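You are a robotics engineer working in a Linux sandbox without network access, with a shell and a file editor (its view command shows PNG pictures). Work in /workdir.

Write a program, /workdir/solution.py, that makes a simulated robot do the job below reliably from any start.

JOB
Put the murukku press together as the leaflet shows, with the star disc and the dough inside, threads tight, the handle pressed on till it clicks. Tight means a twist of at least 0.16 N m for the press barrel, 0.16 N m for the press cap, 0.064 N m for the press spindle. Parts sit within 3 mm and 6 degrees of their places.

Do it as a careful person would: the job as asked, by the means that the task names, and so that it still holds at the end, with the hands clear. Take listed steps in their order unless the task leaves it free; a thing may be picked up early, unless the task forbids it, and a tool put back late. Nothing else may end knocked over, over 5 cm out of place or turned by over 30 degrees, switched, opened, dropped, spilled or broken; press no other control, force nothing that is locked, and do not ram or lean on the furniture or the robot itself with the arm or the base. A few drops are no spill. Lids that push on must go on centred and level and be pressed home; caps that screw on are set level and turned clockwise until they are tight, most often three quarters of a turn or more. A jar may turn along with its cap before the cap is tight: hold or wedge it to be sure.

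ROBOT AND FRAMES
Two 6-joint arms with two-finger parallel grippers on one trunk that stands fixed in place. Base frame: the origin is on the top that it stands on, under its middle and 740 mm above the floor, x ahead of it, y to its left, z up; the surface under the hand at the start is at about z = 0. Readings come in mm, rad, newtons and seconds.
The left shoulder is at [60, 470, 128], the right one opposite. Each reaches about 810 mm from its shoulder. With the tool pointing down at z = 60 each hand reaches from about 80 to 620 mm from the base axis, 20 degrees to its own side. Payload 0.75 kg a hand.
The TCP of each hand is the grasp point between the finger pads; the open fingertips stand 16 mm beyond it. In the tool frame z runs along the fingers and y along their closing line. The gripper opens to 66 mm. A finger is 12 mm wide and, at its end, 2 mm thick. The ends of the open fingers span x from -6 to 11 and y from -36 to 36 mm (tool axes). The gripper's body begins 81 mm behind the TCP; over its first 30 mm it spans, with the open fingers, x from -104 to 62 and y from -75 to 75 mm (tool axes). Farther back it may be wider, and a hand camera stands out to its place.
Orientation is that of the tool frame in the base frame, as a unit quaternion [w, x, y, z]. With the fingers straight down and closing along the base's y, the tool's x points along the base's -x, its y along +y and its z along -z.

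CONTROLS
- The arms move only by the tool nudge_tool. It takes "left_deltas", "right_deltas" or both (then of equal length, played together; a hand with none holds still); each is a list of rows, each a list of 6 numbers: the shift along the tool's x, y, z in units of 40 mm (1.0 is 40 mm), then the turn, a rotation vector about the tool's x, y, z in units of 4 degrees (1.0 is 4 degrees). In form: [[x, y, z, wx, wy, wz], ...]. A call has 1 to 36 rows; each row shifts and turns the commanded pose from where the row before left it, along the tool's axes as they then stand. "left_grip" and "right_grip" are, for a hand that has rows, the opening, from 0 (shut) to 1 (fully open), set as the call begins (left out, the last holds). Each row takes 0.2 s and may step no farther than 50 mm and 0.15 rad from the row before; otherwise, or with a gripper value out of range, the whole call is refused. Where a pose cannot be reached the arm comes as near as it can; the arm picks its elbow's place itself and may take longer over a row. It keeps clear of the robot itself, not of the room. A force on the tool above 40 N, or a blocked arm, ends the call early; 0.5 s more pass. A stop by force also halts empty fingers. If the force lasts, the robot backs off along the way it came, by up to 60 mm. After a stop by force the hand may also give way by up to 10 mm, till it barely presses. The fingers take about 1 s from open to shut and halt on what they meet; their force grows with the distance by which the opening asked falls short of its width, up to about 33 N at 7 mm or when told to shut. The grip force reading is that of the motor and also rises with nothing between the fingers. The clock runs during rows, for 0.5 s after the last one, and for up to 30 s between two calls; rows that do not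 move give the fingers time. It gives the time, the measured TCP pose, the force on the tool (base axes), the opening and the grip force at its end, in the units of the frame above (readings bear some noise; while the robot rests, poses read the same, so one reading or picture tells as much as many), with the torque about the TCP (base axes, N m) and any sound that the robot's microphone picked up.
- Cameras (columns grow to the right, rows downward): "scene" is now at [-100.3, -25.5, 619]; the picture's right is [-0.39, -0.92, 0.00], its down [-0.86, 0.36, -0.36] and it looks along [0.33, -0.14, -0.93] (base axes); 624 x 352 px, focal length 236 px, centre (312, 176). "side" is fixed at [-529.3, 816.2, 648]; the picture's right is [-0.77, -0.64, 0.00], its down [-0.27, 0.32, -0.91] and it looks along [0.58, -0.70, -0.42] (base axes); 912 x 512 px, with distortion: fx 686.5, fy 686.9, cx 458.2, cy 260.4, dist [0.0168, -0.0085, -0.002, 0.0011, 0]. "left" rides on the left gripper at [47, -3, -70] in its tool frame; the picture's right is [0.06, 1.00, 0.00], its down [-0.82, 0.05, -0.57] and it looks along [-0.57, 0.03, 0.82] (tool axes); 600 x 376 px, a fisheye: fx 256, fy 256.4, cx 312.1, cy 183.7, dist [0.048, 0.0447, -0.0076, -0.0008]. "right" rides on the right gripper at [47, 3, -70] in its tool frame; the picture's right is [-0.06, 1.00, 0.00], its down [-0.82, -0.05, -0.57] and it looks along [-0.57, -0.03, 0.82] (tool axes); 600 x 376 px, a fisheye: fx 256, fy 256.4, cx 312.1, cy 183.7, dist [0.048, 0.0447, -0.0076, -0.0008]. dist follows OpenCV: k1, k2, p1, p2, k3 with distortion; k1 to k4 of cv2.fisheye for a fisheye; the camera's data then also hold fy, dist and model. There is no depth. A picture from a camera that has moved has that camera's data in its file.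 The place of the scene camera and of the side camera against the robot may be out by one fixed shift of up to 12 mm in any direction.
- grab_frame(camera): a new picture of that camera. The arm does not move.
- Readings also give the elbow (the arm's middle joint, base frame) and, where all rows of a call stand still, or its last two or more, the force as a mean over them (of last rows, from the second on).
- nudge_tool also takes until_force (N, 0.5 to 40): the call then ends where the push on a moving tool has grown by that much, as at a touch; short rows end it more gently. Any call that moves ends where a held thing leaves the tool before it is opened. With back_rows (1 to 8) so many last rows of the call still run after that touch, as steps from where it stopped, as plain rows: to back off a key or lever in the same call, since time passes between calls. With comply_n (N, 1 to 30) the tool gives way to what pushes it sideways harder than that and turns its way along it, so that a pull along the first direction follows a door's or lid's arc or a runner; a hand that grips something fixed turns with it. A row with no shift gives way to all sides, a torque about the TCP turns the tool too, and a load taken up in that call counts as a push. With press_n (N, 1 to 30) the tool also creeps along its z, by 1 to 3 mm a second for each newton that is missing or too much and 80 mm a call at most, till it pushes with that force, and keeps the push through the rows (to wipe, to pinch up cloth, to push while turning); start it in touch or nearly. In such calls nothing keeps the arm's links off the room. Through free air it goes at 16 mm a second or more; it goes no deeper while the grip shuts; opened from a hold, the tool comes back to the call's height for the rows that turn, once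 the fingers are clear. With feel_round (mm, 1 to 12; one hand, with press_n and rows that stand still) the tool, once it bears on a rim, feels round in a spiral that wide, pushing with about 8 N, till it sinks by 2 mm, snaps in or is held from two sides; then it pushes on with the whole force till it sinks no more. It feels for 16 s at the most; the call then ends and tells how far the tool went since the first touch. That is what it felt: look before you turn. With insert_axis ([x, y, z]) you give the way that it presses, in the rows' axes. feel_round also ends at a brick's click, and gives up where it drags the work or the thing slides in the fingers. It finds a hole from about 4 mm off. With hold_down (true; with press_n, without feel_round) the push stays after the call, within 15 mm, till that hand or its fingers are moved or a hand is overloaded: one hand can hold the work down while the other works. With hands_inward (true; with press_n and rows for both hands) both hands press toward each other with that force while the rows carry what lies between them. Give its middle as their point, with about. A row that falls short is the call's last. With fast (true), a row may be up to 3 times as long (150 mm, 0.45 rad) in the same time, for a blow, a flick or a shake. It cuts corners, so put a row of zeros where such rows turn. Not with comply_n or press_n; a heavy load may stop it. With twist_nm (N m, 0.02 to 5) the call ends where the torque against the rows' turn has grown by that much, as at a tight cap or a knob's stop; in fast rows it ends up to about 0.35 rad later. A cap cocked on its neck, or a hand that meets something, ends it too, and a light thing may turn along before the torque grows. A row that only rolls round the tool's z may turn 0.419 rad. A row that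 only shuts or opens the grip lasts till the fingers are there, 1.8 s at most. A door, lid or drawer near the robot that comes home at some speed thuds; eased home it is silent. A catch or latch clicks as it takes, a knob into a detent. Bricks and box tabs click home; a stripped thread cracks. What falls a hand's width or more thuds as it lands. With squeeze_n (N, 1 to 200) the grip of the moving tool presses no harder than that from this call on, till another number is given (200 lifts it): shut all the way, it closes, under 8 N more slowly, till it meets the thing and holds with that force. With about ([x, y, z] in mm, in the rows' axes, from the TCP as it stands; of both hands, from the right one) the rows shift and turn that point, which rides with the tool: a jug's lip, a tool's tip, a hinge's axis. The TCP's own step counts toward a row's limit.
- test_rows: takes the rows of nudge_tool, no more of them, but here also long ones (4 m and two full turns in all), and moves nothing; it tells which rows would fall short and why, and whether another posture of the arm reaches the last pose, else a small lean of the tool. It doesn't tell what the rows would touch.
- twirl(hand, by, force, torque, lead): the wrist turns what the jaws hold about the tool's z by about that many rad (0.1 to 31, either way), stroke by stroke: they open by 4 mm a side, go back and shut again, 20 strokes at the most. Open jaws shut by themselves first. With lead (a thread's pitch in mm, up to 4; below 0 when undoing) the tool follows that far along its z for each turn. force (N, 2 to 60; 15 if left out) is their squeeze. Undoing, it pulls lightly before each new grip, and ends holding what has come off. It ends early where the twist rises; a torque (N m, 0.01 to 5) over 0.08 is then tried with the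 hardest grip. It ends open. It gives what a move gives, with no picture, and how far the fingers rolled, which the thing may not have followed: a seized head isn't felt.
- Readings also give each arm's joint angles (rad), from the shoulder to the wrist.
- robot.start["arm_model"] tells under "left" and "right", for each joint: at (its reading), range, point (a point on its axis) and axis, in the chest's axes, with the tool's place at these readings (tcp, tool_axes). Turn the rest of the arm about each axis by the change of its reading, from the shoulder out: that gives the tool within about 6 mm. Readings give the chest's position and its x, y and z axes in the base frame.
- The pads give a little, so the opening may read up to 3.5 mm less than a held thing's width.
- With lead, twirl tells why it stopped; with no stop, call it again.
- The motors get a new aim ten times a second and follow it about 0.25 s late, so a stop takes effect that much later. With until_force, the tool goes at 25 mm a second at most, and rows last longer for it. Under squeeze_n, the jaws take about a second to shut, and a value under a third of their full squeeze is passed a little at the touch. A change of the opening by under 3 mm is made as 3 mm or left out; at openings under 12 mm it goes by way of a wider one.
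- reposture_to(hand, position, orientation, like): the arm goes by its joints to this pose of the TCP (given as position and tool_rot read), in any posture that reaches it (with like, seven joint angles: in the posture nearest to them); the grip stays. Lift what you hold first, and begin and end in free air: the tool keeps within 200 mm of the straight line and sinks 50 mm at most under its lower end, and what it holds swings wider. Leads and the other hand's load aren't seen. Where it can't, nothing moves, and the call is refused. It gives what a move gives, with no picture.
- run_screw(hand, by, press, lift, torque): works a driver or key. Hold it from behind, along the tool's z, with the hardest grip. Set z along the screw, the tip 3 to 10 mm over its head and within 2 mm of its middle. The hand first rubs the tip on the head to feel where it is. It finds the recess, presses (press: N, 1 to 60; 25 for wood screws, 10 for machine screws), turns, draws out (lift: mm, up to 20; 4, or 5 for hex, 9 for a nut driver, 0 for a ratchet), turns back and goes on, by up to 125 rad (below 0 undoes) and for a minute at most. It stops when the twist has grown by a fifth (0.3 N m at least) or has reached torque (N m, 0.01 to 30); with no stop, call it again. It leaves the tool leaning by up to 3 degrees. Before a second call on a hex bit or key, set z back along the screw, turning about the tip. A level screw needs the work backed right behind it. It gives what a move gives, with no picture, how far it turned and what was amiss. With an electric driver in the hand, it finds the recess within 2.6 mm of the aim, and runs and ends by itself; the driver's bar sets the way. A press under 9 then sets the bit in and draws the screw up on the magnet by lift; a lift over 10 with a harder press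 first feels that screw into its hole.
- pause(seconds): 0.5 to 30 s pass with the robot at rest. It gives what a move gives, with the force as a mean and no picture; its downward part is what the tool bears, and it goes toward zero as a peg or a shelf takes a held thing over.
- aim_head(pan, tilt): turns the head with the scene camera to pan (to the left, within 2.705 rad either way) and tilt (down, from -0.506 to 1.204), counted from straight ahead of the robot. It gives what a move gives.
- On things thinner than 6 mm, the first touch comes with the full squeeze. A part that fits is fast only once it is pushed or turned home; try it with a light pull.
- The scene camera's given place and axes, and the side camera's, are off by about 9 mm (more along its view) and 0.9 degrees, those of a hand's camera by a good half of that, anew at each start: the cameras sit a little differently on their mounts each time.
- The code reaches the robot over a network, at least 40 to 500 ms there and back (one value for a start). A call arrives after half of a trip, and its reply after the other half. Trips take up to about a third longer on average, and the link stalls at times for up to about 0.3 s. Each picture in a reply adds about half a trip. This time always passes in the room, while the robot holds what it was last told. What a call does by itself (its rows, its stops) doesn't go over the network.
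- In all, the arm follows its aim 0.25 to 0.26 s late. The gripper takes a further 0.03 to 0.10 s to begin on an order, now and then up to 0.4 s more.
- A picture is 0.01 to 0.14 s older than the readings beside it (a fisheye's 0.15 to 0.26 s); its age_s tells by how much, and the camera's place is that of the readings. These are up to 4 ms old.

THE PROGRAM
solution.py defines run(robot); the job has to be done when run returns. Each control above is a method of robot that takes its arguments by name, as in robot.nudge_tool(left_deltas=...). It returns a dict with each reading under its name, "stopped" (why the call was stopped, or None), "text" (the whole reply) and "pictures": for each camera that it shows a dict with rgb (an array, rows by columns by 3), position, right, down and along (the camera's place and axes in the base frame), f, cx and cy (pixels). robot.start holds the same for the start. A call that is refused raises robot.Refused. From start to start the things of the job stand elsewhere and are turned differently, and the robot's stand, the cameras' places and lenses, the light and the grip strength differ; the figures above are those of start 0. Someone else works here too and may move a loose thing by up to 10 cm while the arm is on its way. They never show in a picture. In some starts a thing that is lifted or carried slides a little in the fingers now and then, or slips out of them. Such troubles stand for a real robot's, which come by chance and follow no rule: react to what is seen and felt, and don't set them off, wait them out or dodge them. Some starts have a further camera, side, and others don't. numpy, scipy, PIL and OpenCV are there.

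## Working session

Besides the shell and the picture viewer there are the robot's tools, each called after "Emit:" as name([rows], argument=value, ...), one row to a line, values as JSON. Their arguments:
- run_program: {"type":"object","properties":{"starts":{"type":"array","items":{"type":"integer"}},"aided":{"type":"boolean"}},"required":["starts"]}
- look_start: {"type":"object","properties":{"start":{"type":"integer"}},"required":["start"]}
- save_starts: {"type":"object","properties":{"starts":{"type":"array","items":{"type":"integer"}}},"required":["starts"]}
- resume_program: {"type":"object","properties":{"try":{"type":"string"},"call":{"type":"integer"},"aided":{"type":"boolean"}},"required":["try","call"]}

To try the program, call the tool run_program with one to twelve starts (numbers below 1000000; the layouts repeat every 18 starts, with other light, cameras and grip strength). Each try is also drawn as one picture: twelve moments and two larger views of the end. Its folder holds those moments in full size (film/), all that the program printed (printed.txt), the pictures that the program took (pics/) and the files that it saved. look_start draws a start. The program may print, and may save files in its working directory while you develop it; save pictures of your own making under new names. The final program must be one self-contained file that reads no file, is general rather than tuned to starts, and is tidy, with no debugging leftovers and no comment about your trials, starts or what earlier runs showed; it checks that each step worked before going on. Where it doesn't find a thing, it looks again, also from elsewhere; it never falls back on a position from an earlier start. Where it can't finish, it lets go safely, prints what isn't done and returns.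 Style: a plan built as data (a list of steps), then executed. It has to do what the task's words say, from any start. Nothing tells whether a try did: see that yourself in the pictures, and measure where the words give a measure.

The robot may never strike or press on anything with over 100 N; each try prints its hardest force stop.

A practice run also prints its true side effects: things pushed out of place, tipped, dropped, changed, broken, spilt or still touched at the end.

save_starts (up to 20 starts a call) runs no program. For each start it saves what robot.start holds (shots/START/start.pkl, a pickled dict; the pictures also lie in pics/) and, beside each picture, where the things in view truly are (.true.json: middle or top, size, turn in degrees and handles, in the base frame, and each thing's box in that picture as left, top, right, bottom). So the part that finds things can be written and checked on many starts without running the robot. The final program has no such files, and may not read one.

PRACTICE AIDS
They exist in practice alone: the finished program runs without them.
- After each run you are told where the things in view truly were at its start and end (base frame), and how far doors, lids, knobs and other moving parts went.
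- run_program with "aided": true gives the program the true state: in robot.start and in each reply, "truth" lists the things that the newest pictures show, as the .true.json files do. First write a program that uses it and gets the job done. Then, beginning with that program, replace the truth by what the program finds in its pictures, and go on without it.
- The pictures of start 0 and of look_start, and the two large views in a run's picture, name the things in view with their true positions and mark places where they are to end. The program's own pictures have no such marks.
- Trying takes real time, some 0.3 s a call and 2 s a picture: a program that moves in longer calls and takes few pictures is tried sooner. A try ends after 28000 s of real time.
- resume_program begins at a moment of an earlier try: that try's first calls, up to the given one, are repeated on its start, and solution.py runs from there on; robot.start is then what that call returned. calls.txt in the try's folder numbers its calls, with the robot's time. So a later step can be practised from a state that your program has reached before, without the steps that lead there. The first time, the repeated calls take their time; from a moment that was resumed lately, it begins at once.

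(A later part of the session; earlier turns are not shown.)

Emit:
run_program(starts=[0,1], aided=true)

```text
start 0: the program crashed; ended at 96 s after 57 calls; force stops 0; side effects: mp barrel is still touched; picture: runs/015_start0/film.png
truly, at the start (base frame, mm): press foot ring middle [119.0, -76.0, 12.0], turned -119.0 degrees; star disc middle [66.0, 207.0, 28.0], turned -91.0 degrees; roll of dough middle [239.0, 274.0, 40.0], turned -86.0 degrees; press piston middle [68.0, -217.0, 16.0], turned -105.0 degrees; press barrel middle [179.0, 141.0, 53.0], turned -104.0 degrees; press cap middle [6.0, -296.0, 13.0], turned -81.0 degrees; press spindle middle [261.0, -247.0, 63.0], turned -103.0 degrees; press handle middle [235.0, -359.0, 28.0], turned -103.0 degrees; murukku press leaflet middle [423.0, 54.0, 133.0], turned -90.0 degrees; steel saucer middle [239.0, 274.0, 6.0], turned -86.0 degrees; spindle holder middle [244.0, -320.0, 19.0], turned -103.0 degrees; fine-hole disc middle [68.0, 290.0, 28.0], turned -91.0 degrees; ribbon disc middle [65.0, 124.0, 28.0], turned -91.0 degrees; disc holder middle [66.0, 207.0, 13.0], turned -91.0 degrees
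truly, at the end (base frame, mm): press foot ring middle [119.0, -76.0, 12.0], turned -119.0 degrees; star disc middle [120.0, -75.0, 6.0], turned -89.0 degrees; roll of dough middle [239.0, 274.0, 40.0], turned -86.0 degrees; press piston middle [68.0, -217.0, 16.0], turned -105.0 degrees; press barrel middle [178.0, 142.0, 65.0], turned -104.0 degrees; press cap middle [6.0, -296.0, 13.0], turned -81.0 degrees; press spindle middle [261.0, -247.0, 63.0], turned -103.0 degrees; press handle middle [235.0, -359.0, 28.0], turned -103.0 degrees; ribbon disc middle [65.0, 124.0, 28.0], turned -91.0 degrees; disc holder middle [66.0, 207.0, 13.0], turned -91.0 degrees; steel saucer middle [239.0, 274.0, 6.0], turned -86.0 degrees; fine-hole disc middle [68.0, 290.0, 28.0], turned -91.0 degrees; spindle holder middle [244.0, -320.0, 19.0], turned -103.0 degrees; murukku press leaflet middle [423.0, 54.0, 133.0], turned -90.0 degrees
@22 fetch disc  est[220.  182.1  43.1] t0.5 own[-0.3  0.   8.9] | disc@22 [66, 203] yaw-91 z43 t0 ring@22 [119, -76] yaw-119 z0 t0
@35 bring disc  est[ 0.6  0.1 26.4] t0.5 own[-0.2  0.   8.6] | disc@35 [118, -77] yaw-91 z25 t1 ring@35 [119, -76] yaw-119 z0 t0
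@43 put_in disc  est[-1.  -0.7  5.3] t0.4 own[-1.  -0.7  5.3] | disc@43 [120, -75] yaw-89 z4 t0 ring@43 [119, -76] yaw-119 z0 t0
@57 fetch barrel  est[221.1  53.   12.2] t0.2 own[-1.4  0.3 94.2] | barr@57 [178, 142] yaw-104 z12 t0 ring@57 [119, -76] yaw-119 z0 t0
Traceback (most recent call last):
  File "solution.py", line 1531, in run
    job.survey(); job.put_in('disc'); job.set_on('barrel')
                                      ~~~~~~~~~~^^^^^^^^^^
  File "solution.py", line 1518, in g
    r=f(self,*a,**k); n=a[0] if a and isinstance(a[0],str) else None; W=self.world
  File "solution.py", line 1354, in set_on
    goal = self.bring(name)
  File "solution.py", line 1518, in g
    r=f(self,*a,**k); n=a[0] if a and isinstance(a[0],str) else None; W=self.world
  File "solution.py", line 1316, in bring
    arm.travel(arm.posture_for(over(part.entry + 22, yaw) @ Pose((-25, 0, 0))))
    ~~~~~~~~~~^^^^^^^^^^^^^^^^^^^^^^^^^^^^^^^^^^^^^^^^^^^^^^^^^^^^^^^^^^^^^^^^^
  File "solution.py", line 1155, in travel
    nodes = {(end, rise): over(angles, rise) for end, angles in (("start", start), ("goal", goal))
                          ~~~~^^^^^^^^^^^^^^
  File "solution.py", line 1153, in over
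    return angles if rise == 0 else self.angles_for(self.pose_at(angles).raised(rise), angles)
                                                    ~~~~~~~~~~~~^^^^^^^^
  File "solution.py", line 1045, in pose_at
    return self.links.forward(angles + self.links.offsets)[0].shifted(self.links.shift) @ self.hand.own
                              ~~~~~~~^~~~~~~~~~~~~~~~~~~~
TypeError: unsupported operand type(s) for +: 'NoneType' and 'float'

start 1: the program ran to its end; ended at 440 s after 243 calls; force stops 0; side effects: mp cap is still touched; picture: runs/015_start1/film.png
truly, at the start (base frame, mm): press foot ring middle [113.0, -11.0, 12.0], turned -106.0 degrees; star disc middle [30.0, 237.0, 28.0], turned -95.0 degrees; roll of dough middle [325.0, 175.0, 40.0], turned -81.0 degrees; press piston middle [40.0, -187.0, 16.0], turned -79.0 degrees; press barrel middle [223.0, 17.0, 53.0], turned -96.0 degrees; press cap middle [67.0, -269.0, 13.0], turned -88.0 degrees; press spindle middle [159.0, -195.0, 63.0], turned -78.0 degrees; press handle middle [183.0, -308.0, 28.0], turned -78.0 degrees; murukku press leaflet middle [416.0, -160.0, 133.0], turned -96.0 degrees; steel saucer middle [325.0, 175.0, 6.0], turned -81.0 degrees; spindle holder middle [175.0, -268.0, 19.0], turned -78.0 degrees; ribbon disc middle [23.0, 154.0, 28.0], turned -95.0 degrees; disc holder middle [30.0, 237.0, 13.0], turned -95.0 degrees; fine-hole disc middle [37.0, 319.0, 28.0], turned -95.0 degrees
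truly, at the end (base frame, mm): press foot ring middle [107.0, -12.0, 12.0], turned -115.0 degrees; star disc middle [108.0, -12.0, 6.0], turned -43.0 degrees; roll of dough middle [108.0, -11.0, 42.0], turned -105.0 degrees; press piston middle [108.0, -12.0, 93.0], turned -87.0 degrees; press barrel middle [107.0, -12.0, 60.0], turned -114.0 degrees; press cap middle [107.0, -12.0, 119.0], turned -83.0 degrees; press spindle middle [159.0, -195.0, 63.0], turned -78.0 degrees; press handle middle [183.0, -308.0, 28.0], turned -78.0 degrees; ribbon disc middle [23.0, 154.0, 28.0], turned -95.0 degrees; steel saucer middle [325.0, 175.0, 6.0], turned -81.0 degrees; disc holder middle [30.0, 237.0, 13.0], turned -95.0 degrees; spindle holder middle [175.0, -268.0, 19.0], turned -78.0 degrees; fine-hole disc middle [37.0, 319.0, 28.0], turned -95.0 degrees; murukku press leaflet middle [416.0, -160.0, 133.0], turned -96.0 degrees
13, -11] yaw-106 z0 t0
@76 set_on barrel  est[ 0.1 -0.4 11.3] t0.1 own[-0.5  0.8 95.1] | barr@76 [114, -14] yaw-110 z11 t0 ring@76 [113, -13] yaw-105 z0 t0
@90 wedge    | ring@90 [113, -13] yaw-105 z0 t0
@100 wind_back barrel  est[-0.2 -0.1  9.4] t0.2 own[-0.2 -0.1  9.4] | barr@100 [113, -13] yaw-110 z11 t0 ring@100 [113, -13] yaw-105 z0 t0
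@112 wind_back barrel  est[-0.  -0.   7.4] t0.2 own[-0.  -0.   7.4] | barr@112 [114, -15] yaw-41 z10 t0 ring@112 [114, -15] yaw-107 z0 t0
@129 wind_back barrel  est[-0.  -0.1  5.3] t0.2 own[-0.  -0.1  5.3] | barr@129 [112, -16] yaw28 z8 t0 ring@129 [112, -16] yaw-110 z0 t0
   [131] stopped in row 17 (right hand): the torque grew by the amount asked; the commanded pose is now the measured one
   [133] stopped in row 13 (right hand): the torque grew by the amount asked; the commanded pose is now the measured one
@136 screw barrel 12.794619733120488 est[-0.   0.   4.5] t0.2 own[0.  0.  4.5] | barr@136 [107, -15] yaw-115 z7 t0 ring@136 [107, -15] yaw-115 z0 t0
@140 CHECKPOINT barrel tight /workdir/runs/015_start1
@153 fetch dough  est[ 262.6 -119.    25.8] t0.1 own[ 1.   0.  72.2] | doug@153 [325, 175] yaw-81 z26 t0 ring@153 [107, -15] yaw-115 z0 t0
@162 bring dough  est[ -0.2  -0.4 114.6] t0.2 own[-1.2 -0.6 73.8] | doug@162 [107, -13] yaw-111 z116 t2 ring@162 [107, -15] yaw-115 z0 t0
@170 put_in dough  est[0. 0. 7.] t0.2 own[0. 0. 7.] | doug@170 [110, -14] yaw-106 z7 t0 ring@170 [107, -14] yaw-115 z0 t0
@186 fetch piston  est[-186.8  -12.    14.3] t0.3 own[ 0.6 -0.1 35.9] | pist@186 [40, -188] yaw-78 z16 t0 ring@186 [107, -14] yaw-115 z0 t0
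@194 bring piston  est[  0.1  -0.6 114.1] t0.6 own[ 0.8  0.  44.2] | pist@194 [108, -13] yaw-89 z116 t0 ring@194 [107, -14] yaw-115 z0 t0
@202 put_in piston  est[-0.2  0.8 76.7] t1.2 own[-0.2  0.8 76.7] | pist@202 [106, -14] yaw-90 z77 t0 ring@202 [107, -14] yaw-115 z0 t0
@202 CHECKPOINT piston in /workdir/runs/015_start1
@216 wedge    | ring@216 [107, -14] yaw-115 z0 t0
@230 fetch cap  est[-251.5  -74.1   13.2] t0.6 own[ 0.2 -0.1 17. ] | cap@230 [68, -272] yaw-88 z13 t0 ring@230 [107, -14] yaw-115 z0 t0
@239 bring cap  est[ -0.3   0.  116.2] t0.6 own[ 0.7 -0.1 17.1] | cap@239 [108, -13] yaw-85 z115 t1 ring@239 [107, -14] yaw-115 z0 t0
@243 set_on cap  est[ -0.5   0.1 106.3] t0.1 own[ 0.7 -0.1 17.2] | cap@243 [107, -12] yaw-83 z106 t0 ring@243 [107, -12] yaw-115 z0 t0
@243 p=[110.8 -11.1 123.9] roll=-0.12 F=[0.9, -3.0, 5.3] Tz=0.0 w=57.8
@243 CHECKPOINT cap set /workdir/runs/015_start1
```

```bash
cd /workdir && ls && wc -l src/*.py dev/*.py && cat src/10_head.py src/20_picture.py
```

```text
build.py
dev
mont.py
pics
runs
sheet.py
shots
solution.py
src
start0
v
   166 src/10_head.py
   150 src/20_picture.py
   196 src/30_shapes.py
   202 src/40_belief.py
   244 src/50_world.py
   218 src/60_arm.py
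   260 src/70_job.py
    32 dev/base0.py
    29 dev/colours.py
    59 dev/e1.py
    27 dev/e2.py
    26 dev/e3.py
    67 dev/e4.py
    17 dev/e5.py
    71 dev/eng.py
    19 dev/errmodel.py
    21 dev/fing.py
    52 dev/fing2.py
    35 dev/fric.py
    75 dev/hook.py
    17 dev/joints.py
    25 dev/kin0.py
    41 dev/lib.py
    11 dev/mkworlds.py
   103 dev/posefit.py
    27 dev/prof.py
    25 dev/r1.py
    59 dev/r2.py
   110 dev/r3.py
    77 dev/shapeba.py
    26 dev/stiff.py
     5 dev/t1.py
    30 dev/t2.py
     7 dev/t3.py
     9 dev/t4.py
    15 dev/t_disc.py
    19 dev/t_replay.py
    34 dev/t_wedge.py
    29 dev/vis0.py
  2635 total
"""Assemble the murukku press: ring, star disc, barrel, dough, piston, cap, spindle, handle.

The joint readings are some degrees off, so one filter estimates the arms' errors, the cameras'
mounts and the poses of all things from the outlines that the pictures show. The job itself is
the list PLAN at the end of this file. Units are mm, rad and N; z points up.
"""
import functools
import itertools
import typing

import cv2
import numpy as np
from scipy.linalg import block_diag
from scipy.spatial.transform import Rotation

DEG = np.pi / 180
EX, EY, EZ = np.eye(3)
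SIDE = {"left": 1, "right": -1}


class Failed(Exception):
    """A step did not work out."""


# ---------------------------------------------------------------------------------------------
# Geometry
# ---------------------------------------------------------------------------------------------

def rot(vector):
    return cv2.Rodrigues(np.array(vector, float).reshape(3, 1))[0]


def rotvec(matrix):
    return Rotation.from_matrix(matrix).as_rotvec()


def norm(v):
    return np.linalg.norm(v, axis=-1)


def unit(v):
    return v / (norm(v)[..., None] + 1e-12)


def wrap(angle, period=2 * np.pi):
    return (angle + period / 2) % period - period / 2


def heading(angle):
    return np.array([np.cos(angle), np.sin(angle), 0.0])


def ramp(x, zero, one):
    return np.clip((x - zero) / (one - zero), 0, 1)


def twists(point, axes=np.eye(3)):
    """Twists (velocity at the origin, turn) of shifts along axes and turns about them at point."""
    return np.block([[axes, np.cross(point, axes.T).T], [np.zeros((3, 3)), axes]])


class Pose:
    def __init__(self, p=(0, 0, 0), R=np.eye(3)):
        self.p, self.R = np.array(p, float), R

    def __matmul__(self, other):
        if isinstance(other, Pose):
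            return Pose(self.p + self.R @ other.p, self.R @ other.R)
        return np.asarray(other) @ self.R.T + self.p

    def local(self, points):
        return (points - self.p) @ self.R

    def inv(self):
        return Pose(-self.p @ self.R, self.R.T)

    def shifted(self, shift):
        return Pose(self.p + shift, self.R)

    def raised(self, dz):
        return self.shifted(dz * EZ)

    def moved(self, step):
        return Pose(self.p + step[:3], rot(step[3:]) @ self.R)

    def step_to(self, other):
        return np.r_[other.p - self.p, rotvec(other.R @ self.R.T)]

    @property
    def yaw(self):
        return np.arctan2(-self.R[0, 1], self.R[1, 1])

    @property
    def tilt(self):
        return np.arccos(np.clip(self.R[2, 2], -1, 1))


def lattice(xs, ys, zs):
    return np.stack(np.meshgrid(xs, ys, zs, indexing="ij"), -1).reshape(-1, 3).astype(float)


def circle(radius, z, count=20):
    angle = (np.arange(count) + 0.3) * 2 * np.pi / count
    return np.c_[radius * np.cos(angle), radius * np.sin(angle), np.full(count, z)]


def spaced(low, high, pitch):
    return np.linspace(low, high, int(np.ceil((high - low) / pitch)) + 1)


def upright(p, yaw=0.0):
    return Pose(p, rot(yaw * EZ))


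def hand_at(p, yaw, pitch=0.0):
    """Tool pose with the fingers down, its camera facing yaw, then pitched up toward yaw."""
    return Pose(p, rot(yaw * EZ) @ rot(-pitch * EY) @ np.diag([-1.0, 1.0, -1.0]))


class Tube:
    """Solid of revolution about the z axis of frame."""

    def __init__(self, inner, outer, low, high, frame=Pose()):
        self.inner, self.outer, self.low, self.high, self.frame = inner, outer, low, high, frame

    def cuts(self, a, b, skin=0.3):
        """Which of the segments a-b pass through the solid."""
        a = self.frame.local(a)
        d = self.frame.local(b) - a
        dz = np.where(abs(d[:, 2]) < 1e-9, 1e-9, d[:, 2])
        ends = (self.low + skin - a[:, 2]) / dz, (self.high - skin - a[:, 2]) / dz
        t0, t1 = np.maximum(np.minimum(*ends), 0), np.minimum(np.maximum(*ends), 1)
        near = np.clip(-(a[:, :2] * d[:, :2]).sum(1) / ((d[:, :2] ** 2).sum(1) + 1e-9), t0, t1)
        r0, r1, least = (norm(a[:, :2] + d[:, :2] * t[:, None]) for t in (t0, t1, near))
        in_wall = np.maximum(r0, r1) > self.inner + skin if self.inner else True
        return (t1 > t0) & (least < self.outer - skin) & in_wall

    def distance(self, points):
        p = self.frame.local(points)
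        out = np.c_[norm(p[:, :2]) - self.outer, np.maximum(self.low - p[:, 2], p[:, 2] - self.high)]
        return norm(np.maximum(out, 0)) + np.minimum(out.max(1), 0)

    def surface(self):
        count = max(6, int(self.outer / 2))
        return self.frame @ np.vstack([circle(self.outer, z, count) for z in spaced(self.low, self.high, 16)])


class Box:
    def __init__(self, low, high, frame=Pose()):
        self.low, self.high, self.frame = np.array(low, float), np.array(high, float), frame

    def cuts(self, a, b, skin=0.3):
        a = self.frame.local(a)
        d = self.frame.local(b) - a
        d = np.where(abs(d) < 1e-9, 1e-9, d)
        ends = (self.low + skin - a) / d, (self.high - skin - a) / d
        return np.minimum(np.maximum(*ends).min(1), 1) > np.maximum(np.minimum(*ends).max(1), 0)

    def distance(self, points):
        p = self.frame.local(points)
        out = np.maximum(self.low - p, p - self.high)
        return norm(np.maximum(out, 0)) + np.minimum(out.max(1), 0)

    def surface(self):
        points = lattice(*[spaced(low, high, 18) for low, high in zip(self.low, self.high)])
        return self.frame @ points[((points == self.low) | (points == self.high)).any(1)]
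# ---------------------------------------------------------------------------------------------
# Pictures
# ---------------------------------------------------------------------------------------------

def band(x, a, b, c, d):
    return ramp(x, a, b) * ramp(x, d, c)


# How well a pixel fits a material, from log(R/G), log(B/G) and log(G), each less the table's.
MATERIALS = {
    "table": lambda a, b, g: band(a, -0.2, -0.1, 0.1, 0.2) * ramp(b, -0.22, -0.1) * ramp(g, -1.0, -0.6),
    "brass": lambda a, b, g: band(a, 0.05, 0.15, 0.68, 0.82) * ramp(b, -0.5, -0.72),
    "yellow": lambda a, b, g: band(a, 0.05, 0.15, 0.65, 0.78) * ramp(b, -0.65, -0.85),
    "red": lambda a, b, g: ramp(a, 0.6, 0.85) * ramp(b, -0.62, -0.45),
    "orange": lambda a, b, g: band(a, 0.5, 0.65, 1.0, 1.15) * ramp(b, -0.4, -0.55),
    "brown": lambda a, b, g: band(a, 0.5, 0.62, 1.05, 1.25) * ramp(g, 0.1, -0.15) * ramp(b, -0.9, -0.7),
    "wood": lambda a, b, g: band(a, 0.25, 0.35, 0.58, 0.7) * band(b, -0.9, -0.75, -0.4, -0.28),
    "dough": lambda a, b, g: (band(a, 0.1, 0.2, 0.43, 0.53) * band(b, -0.8, -0.66, -0.42, -0.3)
                              * ramp(g, -0.1, 0.3)),
    "grey": lambda a, b, g: (band(a, 0.06, 0.15, 0.32, 0.42) * band(b, -0.48, -0.36, -0.12, -0.04)
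                             * ramp(g, -0.6, -0.25)),
    "white": lambda a, b, g: band(a, 0.06, 0.15, 0.34, 0.42) * ramp(b, -0.45, -0.36) * ramp(g, 0.2, 0.4),
    "dark": lambda a, b, g: ramp(g, -0.3, -0.8) * ramp(a, 0.5, 0.35),
    "lit": lambda a, b, g: ramp(g, -0.75, -0.35),
    "cool": lambda a, b, g: ramp(b, -0.5, -0.35) * ramp(a, 0.5, 0.38),
}


class Picture:
    """One camera frame: its lens, its colours and its edges. Points are in the camera's axes."""

    def __init__(self, camera, data, table_colour=None):
        self.camera, self.rgb = camera, data["rgb"]
        self.height, self.width = self.rgb.shape[:2]
        self.lens = np.array(data["dist"]) if data.get("model") == "fisheye" else None
        self.focal = np.array([data["f"], data.get("fy", data["f"])])
        self.centre = np.array([data["cx"], data["cy"]])
        axes = np.stack([data["right"], data["down"], data["along"]], 1)
        self.given = Pose(data["position"], Rotation.from_matrix(axes).as_matrix())
        image = self.rgb.astype(np.float32)
        r, g, b = np.moveaxis(cv2.GaussianBlur(image, (0, 0), 0.7), 2, 0)
        self.tones = np.dstack([(r + g + b) / 3, r - b, g - (r + b) / 2])
        colour = np.dstack([np.log((r + 4) / (g + 4)), np.log((b + 4) / (g + 4)), np.log(g + 4)])
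        self.table_colour = self._table_colour(colour, table_colour)
        self.colour = colour - self.table_colour
        self.maps = {}
        self.usable = np.zeros((self.height, self.width), np.uint8)
        self.usable[3:-3, 3:-3] = 1
        if self.lens is not None:
            rows, columns = np.indices(self.usable.shape)
            self.usable[np.hypot(columns - self.centre[0], rows - self.centre[1]) > 285] = 0

    @staticmethod
    def _table_colour(colour, earlier):
        """The table top is the bluest large surface; it serves as the white balance."""
        pixels = colour[::3, ::3].reshape(-1, 3)
        pixels = pixels[pixels[:, 2] > 3.8]
        blueness = pixels[:, 1] - pixels[:, 0]
        level = np.percentile(blueness, 95) if len(pixels) else 0
        if level < 0.12:
            return np.float32([-0.19, 0.15, 4.6]) if earlier is None else earlier
        return np.median(pixels[abs(blueness - level + 0.03) < 0.08], axis=0)

    def material(self, name):
        if name not in self.maps:
            channels = np.moveaxis(self.colour, 2, 0)
            fits = [MATERIALS[m](*channels) for m in name.split("|")]
            self.maps[name] = np.max(fits, axis=0).astype(np.float32)
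        return self.maps[name]

    def over_table(self, pixels):
        top = cv2.morphologyEx((self.material("table") > 0.7).astype(np.uint8), cv2.MORPH_OPEN, np.ones((7, 7)))
        if top.any():
            cv2.fillConvexPoly(top, cv2.convexHull(cv2.findNonZero(top)), 1)
        return self.sample(top & self.usable, pixels, cv2.INTER_NEAREST) > 0

    def grain(self, blur):
        """The direction of the edges, as cosine and sine of twice the normal's angle."""
        if blur not in self.maps:
            dy, dx = np.gradient(self.tones, axis=(0, 1))
            grain = np.dstack([(dx * dx - dy * dy).sum(2), (2 * dx * dy).sum(2)])
            grain = cv2.GaussianBlur(grain / (norm(grain)[..., None] + 25), (0, 0), blur)
            self.maps[blur] = grain * max(1, blur / 2)
        return self.maps[blur]

    def _bend(self, angle):
        k, square = self.lens, angle * angle
        return angle * (1 + square * (k[0] + square * (k[1] + square * (k[2] + square * k[3]))))

    def project(self, X):
        if self.lens is None:
            scale = 1 / np.maximum(X[..., 2], 1e-3)
        else:
            off = np.hypot(X[..., 0], X[..., 1]) + 1e-9
            angle = np.arctan2(off, X[..., 2])
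            scale = (self._bend(np.minimum(angle, 1.4)) + np.maximum(angle - 1.4, 0)) / off
        return self.centre + self.focal * X[..., :2] * scale[..., None]

    def ray(self, pixels):
        x = (np.asarray(pixels, float) - self.centre) / self.focal
        if self.lens is None:
            return unit(np.concatenate([x, np.ones_like(x[..., :1])], -1))
        angles = np.linspace(0, 1.4, 400)
        angle = np.interp(norm(x), self._bend(angles), angles)[..., None]
        return np.concatenate([unit(x) * np.sin(angle), np.cos(angle)], -1)

    @staticmethod
    def sample(image, pixels, how=cv2.INTER_LINEAR):
        count = pixels.size // 2
        sheet = np.zeros((count // 256 + 1, 256, 2), np.float32)
        sheet.reshape(-1, 2)[:count] = np.clip(pixels, -9, 9999).reshape(-1, 2)
        values = cv2.remap(image, sheet, None, how).reshape(-1, *image.shape[2:])
        return values[:count].reshape(pixels.shape[:-1] + image.shape[2:])

    def shows(self, pixels):
        return self.sample(self.usable, pixels, cv2.INTER_NEAREST) > 0

    def blank(self, outline):
        """Leave out what lies within a closed outline."""
        mask = np.zeros_like(self.usable)
        cv2.fillPoly(mask, [np.round(np.clip(self.project(outline), -3000, 3000)).astype(np.int32)], 1)
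        self.usable[cv2.dilate(mask, np.ones((7, 7), np.uint8)) > 0] = 0

    def across(self, X, T):
        """Pixels of the points X, and the tangents T and outward normals as they show there."""
        at = self.project(X)
        along = unit(self.project(X + 0.05 * T) - at)
        return at, along, np.stack([-along[..., 1], along[..., 0]], -1)

    def edges(self, X, T, reach):
        """Seek an edge across each outline point; give its plane through the lens and a weight."""
        at, along, out = self.across(X, T)
        steps = np.arange(-reach - 1, reach + 1.01, 0.5)
        grid = (at[:, None, None] + out[:, None, None] * steps[:, None, None]
                + along[:, None, None] * np.array([[-1.0], [0.0], [1.0]]))
        tones = self.sample(self.tones, grid).mean(2)
        slope, steps = norm(tones[:, 2:] - tones[:, :-2]), steps[1:-1]
        middle = slope[:, 1:-1]
        peaks = (middle >= slope[:, 2:]) & (middle > slope[:, :-2])
        merit = peaks * np.sqrt(middle) * np.exp(-(steps[1:-1] / reach) ** 2)
        i, k = np.arange(len(X)), merit.argmax(1) + 1
        before, top, after = slope[i, k - 1], slope[i, k], slope[i, k + 1]
        offset = steps[k] + np.clip(0.25 * (before - after) / np.minimum(before - 2 * top + after, -1e-6),
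                                    -0.5, 0.5)
        edge = at + out * offset[:, None]
        ray = self.ray(edge)
        planes = unit(np.cross(ray, self.ray(edge + 0.5 * along)))
        return planes, ramp(top, 2, 9) * (merit.max(1) > 0)
```

```bash
cd /workdir && cat src/30_shapes.py src/40_belief.py
```

```text
# ---------------------------------------------------------------------------------------------
# The things: origin at the middle of the underside, z along the axis
# ---------------------------------------------------------------------------------------------

def rim(radius, z, hole=False):
    """A circular edge. Outlines give points and tangents that have the material on their left."""
    def outline(eye, spacing):
        points = circle(radius, z, int(np.clip(2 * np.pi * radius / spacing, 10, 80)))
        return points, unit(np.cross(EZ, points)) * np.sign(eye[2] - z) * (-1 if hole else 1)
    return outline


def wall(radius, low, high, frame=Pose()):
    """The two side lines of a cylinder as the eye sees them."""
    def outline(eye, spacing):
        eye = frame.local(eye)
        away = np.hypot(*eye[:2])
        if away < 1.25 * radius:
            return np.zeros((0, 3)), np.zeros((0, 3))
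        seen = (high - low) * away / norm(eye - (low + high) / 2 * EZ)
        count = int(np.clip(seen / spacing, 1, 25))
        z = low + (high - low) * (np.arange(count) + 0.5) / count
        angles = np.arctan2(eye[1], eye[0]) + np.arccos(radius / away) * np.array([1, -1])
        points = np.vstack([radius * heading(a) + np.outer(z, EZ) for a in angles])
        return frame @ points, np.repeat([EZ, -EZ], count, axis=0) @ frame.R.T
    return outline


def line(a, b):
    a, b = np.array(a, float), np.array(b, float)

    def outline(eye, spacing):
        count = int(np.clip(norm(b - a) / spacing / 1.3, 2, 25))
        return a + np.outer((np.arange(count) + 0.5) / count, b - a), np.tile(unit(b - a), (count, 1))
    return outline


def chain(*corners):
    return [line(a, b) for a, b in zip(corners, corners[1:])]


def half_turned(corners):
    return [(-x, -y, z) for x, y, z in corners]


class Shape:
    """Solids hide and obstruct, outlines are fitted to edges, patches are matched by colour.

    Patches off the solids tell what lies round the thing where it first stands.
    """

    def __init__(self, height, solids, outlines=(), patches=(), period=None):
        self.height, self.solids, self.outlines, self.period = height, solids, outlines, period
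        self.patches = [(material, np.vstack(points)) for material, *points in patches]
        self.own = [patch for patch in self.patches if self.distance(patch[1]).mean() < 1.5]

    def cuts(self, a, b, skin=0.3):
        return np.any([solid.cuts(a, b, skin) for solid in self.solids], axis=0)

    def distance(self, points):
        return np.min([solid.distance(points) for solid in self.solids], axis=0)

    def surface(self):
        return np.vstack([solid.surface() for solid in self.solids])

    def bounds(self):
        return self.surface.min(0) - 4, self.surface.max(0) + 4

    def gap(self, points, far=40):
        """Least distance of the points from the shape, up to far."""
        near = points[((points > self.bounds[0] - far) & (points < self.bounds[1] + far)).all(1)]
        return self.distance(near).min(initial=far) if len(near) else far


def board(length, extras=()):
    x, y = length / 2, 40
    corners = [(x, y), (-x, y), (-x, -y), (x, -y), (x, y)]
    along = np.linspace(8 - x, x - 8, 9)
    return Shape(
        10, [Box((-x, -y, 0), (x, y, 10)), *extras],
        [edge for z in (0, 10) for edge in chain(*[c + (z,) for c in corners])],
        [("wood", lattice(along, [-33, 33], [10])),
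         ("wood", lattice([6 - x, x - 6], [-30, -22, 22, 30], [10])),
         ("table", lattice(along, [-50, 50], [3])),
         ("table", lattice([-x - 10, x + 10], [-25, 0, 25], [3]))], period=np.pi)


def disc(material, behind):
    return Shape(3, [Tube(0, 24.5, 0, 3)], [rim(24.5, 3), rim(24.5, 0)],
                 [(material, circle(14, 3, 10), circle(20.5, 3)), (behind, circle(30, 1))])


WING_TOP = [(33, -4, 15), (54, -4, 24), (62, -4, 20), (62, 4, 20), (54, 4, 24), (33, 4, 15)]
WING_SLOPE = Pose((54, 0, 24), rot(-23.2 * DEG * EY))
ALONG_X = Pose((0, 0, 24), rot(90 * DEG * EY))
LEAFLET_FACE = Pose((0, 0, 0), rot(31 * DEG * EY))
OFF_BRASS = "table|wood|grey|dark"

SHAPES = {
    "ring": Shape(
        15,
        [Tube(25.4, 30, 0, 12), Tube(28, 30, 12, 15), Tube(17.5, 30, 0, 4)]
        + [solid for turn in (Pose(), upright((0, 0, 0), np.pi)) for solid in (
            Box((30, -4, 0), (62, 4, 14), turn), Box((-25, -4, -10), (0, 4, 0), turn @ WING_SLOPE),
            Box((48, -4, 0), (62, 4, 20), turn))],
        [rim(30, 15), rim(30, 0), rim(17.5, 4, hole=True), wall(30, 1, 14),
         *chain(*WING_TOP), *chain(*half_turned(WING_TOP))],
        [("brass", circle(21, 4.4, 12), circle(28.8, 15.4), circle(30.4, 8)),
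         ("brass", [(s * x, 0, z) for s in (1, -1) for x, z in ((38, 18), (45, 21), (52, 24), (57, 23))]),
         ("table|brass", circle(9, 2, 8)),
         ("table", lattice([-48, 48], [-16, 16], [8]), lattice([-16, 0, 16], [-39, 39], [6]))], period=np.pi),
    "disc": disc("yellow", OFF_BRASS),
    "barrel": Shape(
        105, [Tube(23.3, 25, 0, 91), Tube(23.3, 24.7, 91, 105)],
        [rim(23.3, 105, hole=True), rim(24.7, 105), wall(25, 10, 88), rim(25, 0)],
        [("dark", circle(8, 105, 8), circle(17, 105, 14)), ("lit", circle(24, 105.4, 24)),
         ("cool", circle(24, 105.4)), ("lit", circle(33, 105))]),
    "dough": Shape(
        70, [Tube(0, 19, 3.5, 66.5), Tube(0, 15.5, 0, 70)],
        [rim(19, 66.5), rim(15.5, 70), rim(19, 3.5), wall(19, 5, 64)],
        [("dough", circle(6, 70.4, 6), circle(13, 70.4, 12)), ("dough|wood", circle(19.4, 45), circle(19.4, 20)),
         ("cool", circle(27, 66), circle(30, 6))]),
    "piston": Shape(
        31, [Tube(0, 21, 0, 18), Tube(0, 7, 18, 31)], [rim(21, 18), rim(21, 0), wall(21, 1, 17), rim(7, 31)],
        [("red", circle(11, 18.4, 8), circle(17, 18.4, 14)), ("cool", circle(27, 15))]),
    "cap": Shape(
        26, [Tube(4.5, 28.5, 0, 15), Tube(4.5, 10, 15, 23), Tube(7, 10, 23, 26)],
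        [rim(28.5, 15), rim(28.8, 0), wall(28.8, 1, 14), rim(10, 26), rim(7, 26, hole=True)],
        [("brass", circle(24, 15.4)), ("brass", circle(14, 15.4, 12)), ("table|dark", circle(36, 12))]),
    "spindle": Shape(
        101, [Tube(0, 4, 0, 101), Tube(0, 11, 75, 89)],
        [rim(11, 89), rim(11, 75), wall(11, 76, 88), wall(4, 3, 72), wall(4, 90, 100), rim(4, 101)],
        [("grey", circle(6.5, 89.4, 8), circle(9, 89.4, 12)), ("table|wood|brass", circle(15.5, 86))]),
    "handle": Shape(
        32, [Tube(0, 9, 0, 18), Tube(0, 8.3, -55, 55, ALONG_X)],
        [wall(8.3, -48, 48, ALONG_X), rim(9, 0), wall(9, 1, 14),
         line((55, -4, 26), (55, 4, 26)), line((-55, 4, 26), (-55, -4, 26))],
        [("brown", lattice(np.linspace(-36, 36, 7), [-3, 3], [32.4])),
         ("brown", lattice([-50, -46, 46, 50], [-2, 2], [32.4])),
         ("table|wood|grey", lattice([-44, -28, 28, 44], [-15, 15], [24])),
         ("table|wood|grey", lattice([-63, 63], [-3, 3], [24]))], period=np.pi),
    "saucer": Shape(12, [Tube(0, 40, 0, 5), Tube(55, 61.1, 10.5, 12)], [rim(61.1, 12)],
                    [("grey", circle(44, 9), circle(55, 12.4)), ("table", circle(69, 10))]),
    "disc holder": board(250),
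    "spindle holder": board(220, [Tube(4.5, 14, 10, 38, Pose((-75, 0, 0)))]),
    "leaflet": Shape(
        0, [Box((0, -210, 0), (5, 210, 310), LEAFLET_FACE), Box((0, -210, 0), (190, 210, 4))], [],
        [("white", LEAFLET_FACE @ lattice([-1], np.linspace(-196, 196, 11), [14])),
         ("table", lattice([-14], np.linspace(-196, 196, 11), [0])),
         ("white", LEAFLET_FACE @ lattice([-1], [-196, 196], [14, 40, 70, 100])),
         ("table|dark", LEAFLET_FACE @ lattice([-1], [-228, 228], [10, 30, 55, 80]))], period=2 * np.pi),
}

# Corners of one finger at opening 0 (tool axes): tip, tip's far corner, far edge, outer edge.
TIP, FAR_TIP, FAR_EDGE, OUTER_EDGE = np.array(
    [(8.71, 0.42, 16.32), (-1.03, -0.13, 14.94), (-23.29, 6.1, -45.35), (16.5, 20.21, -25.38)])


def both_fingers(points, width):
    return [(points + width / 2 * EY) * (1, side, 1) for side in (1, -1)]


def open_fingers(width):
    """The fingers as the camera on the same hand sees them."""
    corners = TIP + 0.7 * (OUTER_EDGE - TIP), TIP, FAR_TIP, FAR_TIP + 0.75 * (FAR_EDGE - FAR_TIP)
    one, other = both_fingers(np.array(corners), width)
    inside = np.vstack([np.linspace(TIP + (-4, 1, -6), FAR_EDGE + (4, 2, 12), 10),
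                        np.linspace(TIP + (0, 1, -10), OUTER_EDGE + (-2, -5, 10), 8)])
    beside = np.vstack([np.linspace(FAR_TIP + (-3, -3, 0), FAR_EDGE + (0, -6, 15), 10),
                        np.linspace(TIP + (0, 3, 3), OUTER_EDGE + (-1, -2, 14), 8)])
    return Shape(0, [Box((0, 0, -90), (1, 1, -89))], chain(*one) + chain(*other[::-1]),
                 [("dark", *both_fingers(inside, width)), ("lit", *both_fingers(beside, width))])


def finger_outlines(width):
    corners = np.array([TIP, OUTER_EDGE + (1, -3, 3), (22, 50, -22), (22, 55, -60), (-30, 60, -66),
                        (-30, 7, -66), FAR_EDGE, FAR_TIP, TIP])
    return both_fingers(np.vstack([np.linspace(a, b, 10) for a, b in zip(corners, corners[1:])]), width)


@functools.lru_cache(maxsize=None)
def hand_shape(width):
    """The gripper in the tool's axes, with the camera block on its -x side."""
    def finger(x0, x1, y0, y1, z0, z1):
        return [Box((x0, width / 2 + y0, z0), (x1, width / 2 + y1, z1)),
                Box((x0, -width / 2 - y1, z0), (x1, -width / 2 - y0, z1))]
    return Shape(0, finger(-5, 11, 0, 6, 2, 16) + finger(-10, 14, 0, 13, -12, 2) + finger(-16, 17, 0, 21, -27, -12)
                 + finger(-24, 20, 4, 32, -50, -27) + finger(-27, 20, 6, 42, -81, -50)
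                 + [Box((-35, -75, -112), (25, 75, -81)), Box((-110, -22, -145), (-20, 22, -95)),
                    Box((25, -16, -100), (62, 16, -64)), Box((-32, -34, -235), (32, 34, -112))])


MAST = Shape(0, [Tube(0, 50, 0, 44), Tube(0, 38, 44, 105),
                 Box((-19, -19, -10), (19, 19, 520), Pose((-15, 0, 105), rot(-18.2 * DEG * EY)))])
# ---------------------------------------------------------------------------------------------
# Estimation
# ---------------------------------------------------------------------------------------------

def spread(across, height=None, tilt=0.0, yaw=None):
    """Standard deviations of a pose, from mm and degrees."""
    height, yaw = across if height is None else height, tilt if yaw is None else yaw
    return np.array([across, across, height, tilt * DEG, tilt * DEG, yaw * DEG])


class Belief:
    """Mean and covariance of all that is estimated. It also serves as the frame of the table."""

    pose = Pose()

    def __init__(self):
        self.x, self.P = np.zeros(0), np.zeros((0, 0))

    def add(self, sigma):
        self.x = np.r_[self.x, np.zeros(len(sigma))]
        self.P = block_diag(self.P, np.diag(np.square(sigma)))
        return slice(len(self.x) - len(sigma), len(self.x))

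    def jacobian(self):
        return np.zeros((6, len(self.x)))

    def update(self, evidence, prior=None):
        """Kalman step from a prior; each item is (Jacobian, information, gradient) at the present mean."""
        x, P = prior or (self.x, self.P)
        information, pull = np.zeros_like(P), np.zeros_like(x)
        for J, N, gradient in evidence:
            information += J.T @ N @ J
            pull += J.T @ (N @ J @ (self.x - x) - gradient)
        P = np.linalg.solve(np.eye(len(x)) + P @ information, P)
        self.x, self.P = x + P @ pull, (P + P.T) / 2


class Frame:
    """An estimated pose: a small correction of a base pose, in the axes of a parent frame."""

    def __init__(self, belief, base=None, sigma=np.zeros(6), parent=None):
        self.belief, self.block = belief, belief.add(sigma)
        self.base, self.parent = base, parent or belief

    @property
    def own(self):
        return self.base.moved(self.belief.x[self.block])

    @property
    def pose(self):
        return self.parent.pose @ self.own

    def jacobian(self):
        J, parent = self.parent.jacobian(), self.parent.pose
        J[:, self.block] += twists(parent @ self.own.p, parent.R)
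        return J

    def relative(self, other):
        """Jacobian of this frame's motion against another, in this frame's axes."""
        pose = self.pose
        return np.linalg.solve(twists(pose.p, pose.R), self.jacobian() - other.jacobian())

    def fade(self, keep, sigma):
        belief = self.belief
        belief.x[self.block] *= keep
        belief.P[self.block] *= keep
        belief.P[:, self.block] *= keep
        belief.P[self.block, self.block] += np.diag(np.square(sigma))

    def put(self, base, sigma, parent=None):
        self.base, self.parent = base, parent or self.belief
        self.fade(0, sigma)

    def loosen(self, sigma, about=(0, 0, 0)):
        """Add doubt in this frame's axes; the turns are about its point given by about."""
        own = self.own
        G = np.linalg.solve(twists(own.p), twists(own @ about, own.R))
        self.belief.P[self.block, self.block] += G @ np.diag(np.square(sigma)) @ G.T

    def attach(self, parent):
        """Hang this frame on another one without changing what is known of it."""
        belief, pose = self.belief, self.pose
        F = np.eye(len(belief.x))
        F[self.block] = np.linalg.solve(twists(pose.p, parent.pose.R), self.jacobian() - parent.jacobian())
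        belief.P = F @ belief.P @ F.T
        belief.x[self.block] = 0
        self.base, self.parent = parent.pose.inv() @ pose, parent

    def observe(self, other, pose, sigma):
        """Take in that this frame has the given pose in the other; sigma is in its own axes."""
        error = (other.pose @ pose).step_to(self.pose).reshape(2, 3) @ self.pose.R
        N = np.diag(1 / np.square(sigma))
        self.belief.update([(self.relative(other), N, N @ error.ravel())])


class Thing(Frame):
    def __init__(self, belief, name, shape):
        super().__init__(belief)
        self.name, self.shape = name, shape
        self.as_found = True    # what lies round it still looks as its shape tells
        self.visible = True     # not shut away in the press

    @property
    def top(self):
        return self.pose @ (self.shape.height * EZ)


class Sight:
    """What one picture should show of one thing. Points are in the thing's axes."""

    def __init__(self, thing, picture, camera, blockers, pose=None):
        self.thing, self.picture, self.camera = thing, picture, camera
        shape, pose = thing.shape, pose or thing.pose
        self.view = camera.pose.inv() @ pose
        eye, middle = self.view.inv().p, shape.height / 2 * EZ
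        self.pixel = norm(eye - middle) / picture.focal[0]
        outlines = [outline(eye, 3 * self.pixel) for outline in shape.outlines] + [(np.zeros((0, 3)),) * 2]
        X, T = (np.vstack(part) for part in zip(*outlines))
        patches = shape.patches if thing.as_found else shape.own
        points = np.vstack([X] + [p for _, p in patches])
        seen = picture.shows(picture.project(self.view @ points))
        if seen.any():
            seen &= ~shape.cuts(points, eye[None])
            for other, at in blockers:
                if other is not shape:
                    into = at.inv() @ pose
                    seen &= ~other.cuts(into @ points, (into @ eye)[None])
        seen_X, *seen_patches = np.split(seen, np.cumsum([len(X)] + [len(p) for _, p in patches])[:-1])
        self.patches = [(m, p[s]) for (m, p), s in zip(patches, seen_patches) if s.sum() >= 3]
        self.coverage = np.concatenate(seen_patches[:max(len(shape.own), 1)]).mean()
        outward = unit(np.cross(X - eye, T)) * self.pixel
        free = [~shape.cuts(2 * (X + d * outward) - eye, eye[None], 0) for d in (0.8, 3, -3)]
        seen_X &= free[0] | ~(free[1] | free[2])
        self.X, self.T = X[seen_X], T[seen_X]
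        self.fitting = 0.0

    def _pixels(self, points, steps):
        turns = self.view.R @ Rotation.from_rotvec(steps[:, 3:]).as_matrix()
        return self.picture.project(points @ turns.transpose(0, 2, 1) + (self.view @ steps[:, :3])[:, None])

    def colour_match(self, steps=np.zeros((1, 6))):
        """From 0 to 1, for each of some steps away from the expected pose."""
        picture = self.picture
        shares = [picture.sample(picture.material(material), self._pixels(points, steps)).mean(1)
                  for material, points in self.patches] or [np.zeros(len(steps))]
        return np.exp(np.log(0.05 + 0.95 * np.array(shares)).mean(0))

    def edge_match(self, steps=np.zeros((1, 6)), blur=1):
        if len(self.X) < 8:
            return np.zeros(len(steps))
        some = slice(None, None, 1 + len(self.X) // 70)
        x, y = self.picture.across(self.view @ self.X[some], self.T[some] @ self.view.R.T)[2].T
        grain = self.picture.sample(self.picture.grain(blur), self._pixels(self.X[some], steps))
        return np.clip(grain[..., 0] * (x * x - y * y) + grain[..., 1] * 2 * x * y, -0.2, 1).mean(1)

    def search(self, covariance):
        """The step within a covariance that matches best, by rounds of ever closer sampling."""
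        random = np.random.default_rng(0)
        values, axes = np.linalg.eigh(covariance)
        root = (axes * np.sqrt(np.maximum(values, 0))).T
        probes = self.patches[0][1]
        width = norm(norm(self._pixels(probes, root) - self._pixels(probes, 0 * root)).mean(1))
        best, scale = np.zeros((1, 6)), 1.4
        while True:
            count = 900 if scale > 1 else 300
            draws = best[random.integers(len(best), size=count)] + scale * random.normal(size=(count, 6))
            draws = np.vstack([best, draws])
            blur = 1 if scale * width < 5 else 2 if scale * width < 12 else 4
            merit = (self.colour_match(draws @ root) + self.edge_match(draws @ root, blur)
                     - 0.006 * (draws ** 2).sum(1))
            best = draws[np.argsort(-merit)[:12]]
            if scale * width < 1.2:
                return best[0] @ root
            scale *= 0.55

    def _evidence(self, X, planes, weights, soft=np.inf):
        view = self.camera.pose.inv() @ self.thing.pose
        points, normals = view @ X, planes @ view.R
        gain = self.picture.focal[0] / norm(points)
        miss = (planes * points).sum(1) * gain
        weights = weights / (1 + (miss / soft) ** 2) ** 2
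        A = np.c_[normals * gain[:, None], np.cross(X, normals) * gain[:, None], np.ones(len(X))]
        N, gradient = A.T @ (A * weights[:, None]), A.T @ (miss * weights)
        # Flaws of the shape and the edges' bias limit what a single picture can tell.
        limit = np.eye(7) + N * np.r_[spread(0.15 * self.pixel + 0.05, tilt=0.3), 0.3] ** 2
        N, gradient = np.linalg.solve(limit, N), np.linalg.solve(limit, gradient)
        return (self.thing.relative(self.camera), N[:6, :6], gradient[:6]), miss

    def rough_evidence(self, step):
        """That the thing shows, within a few pixels, as it would after this step."""
        X = np.vstack([self.X, self.patches[0][1]])
        X = X[np.linspace(0, len(X) - 1, 12).astype(int)]
        rays = self.view @ (Pose().moved(step) @ X)
        planes = np.vstack([unit(np.cross(rays, axis)) for axis in (EX, EY)])
        return self._evidence(np.vstack([X, X]), planes, np.full(len(planes), 1 / 9))[0]

    def edge_evidence(self, reach):
        self.view = self.camera.pose.inv() @ self.thing.pose
        planes, weights = self.picture.edges(self.view @ self.X, self.T @ self.view.R.T, reach)
        evidence, miss = self._evidence(self.X, planes, weights, soft=0.7 * reach)
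        self.fitting = np.mean((abs(miss) < 1) * weights)
        return evidence
```

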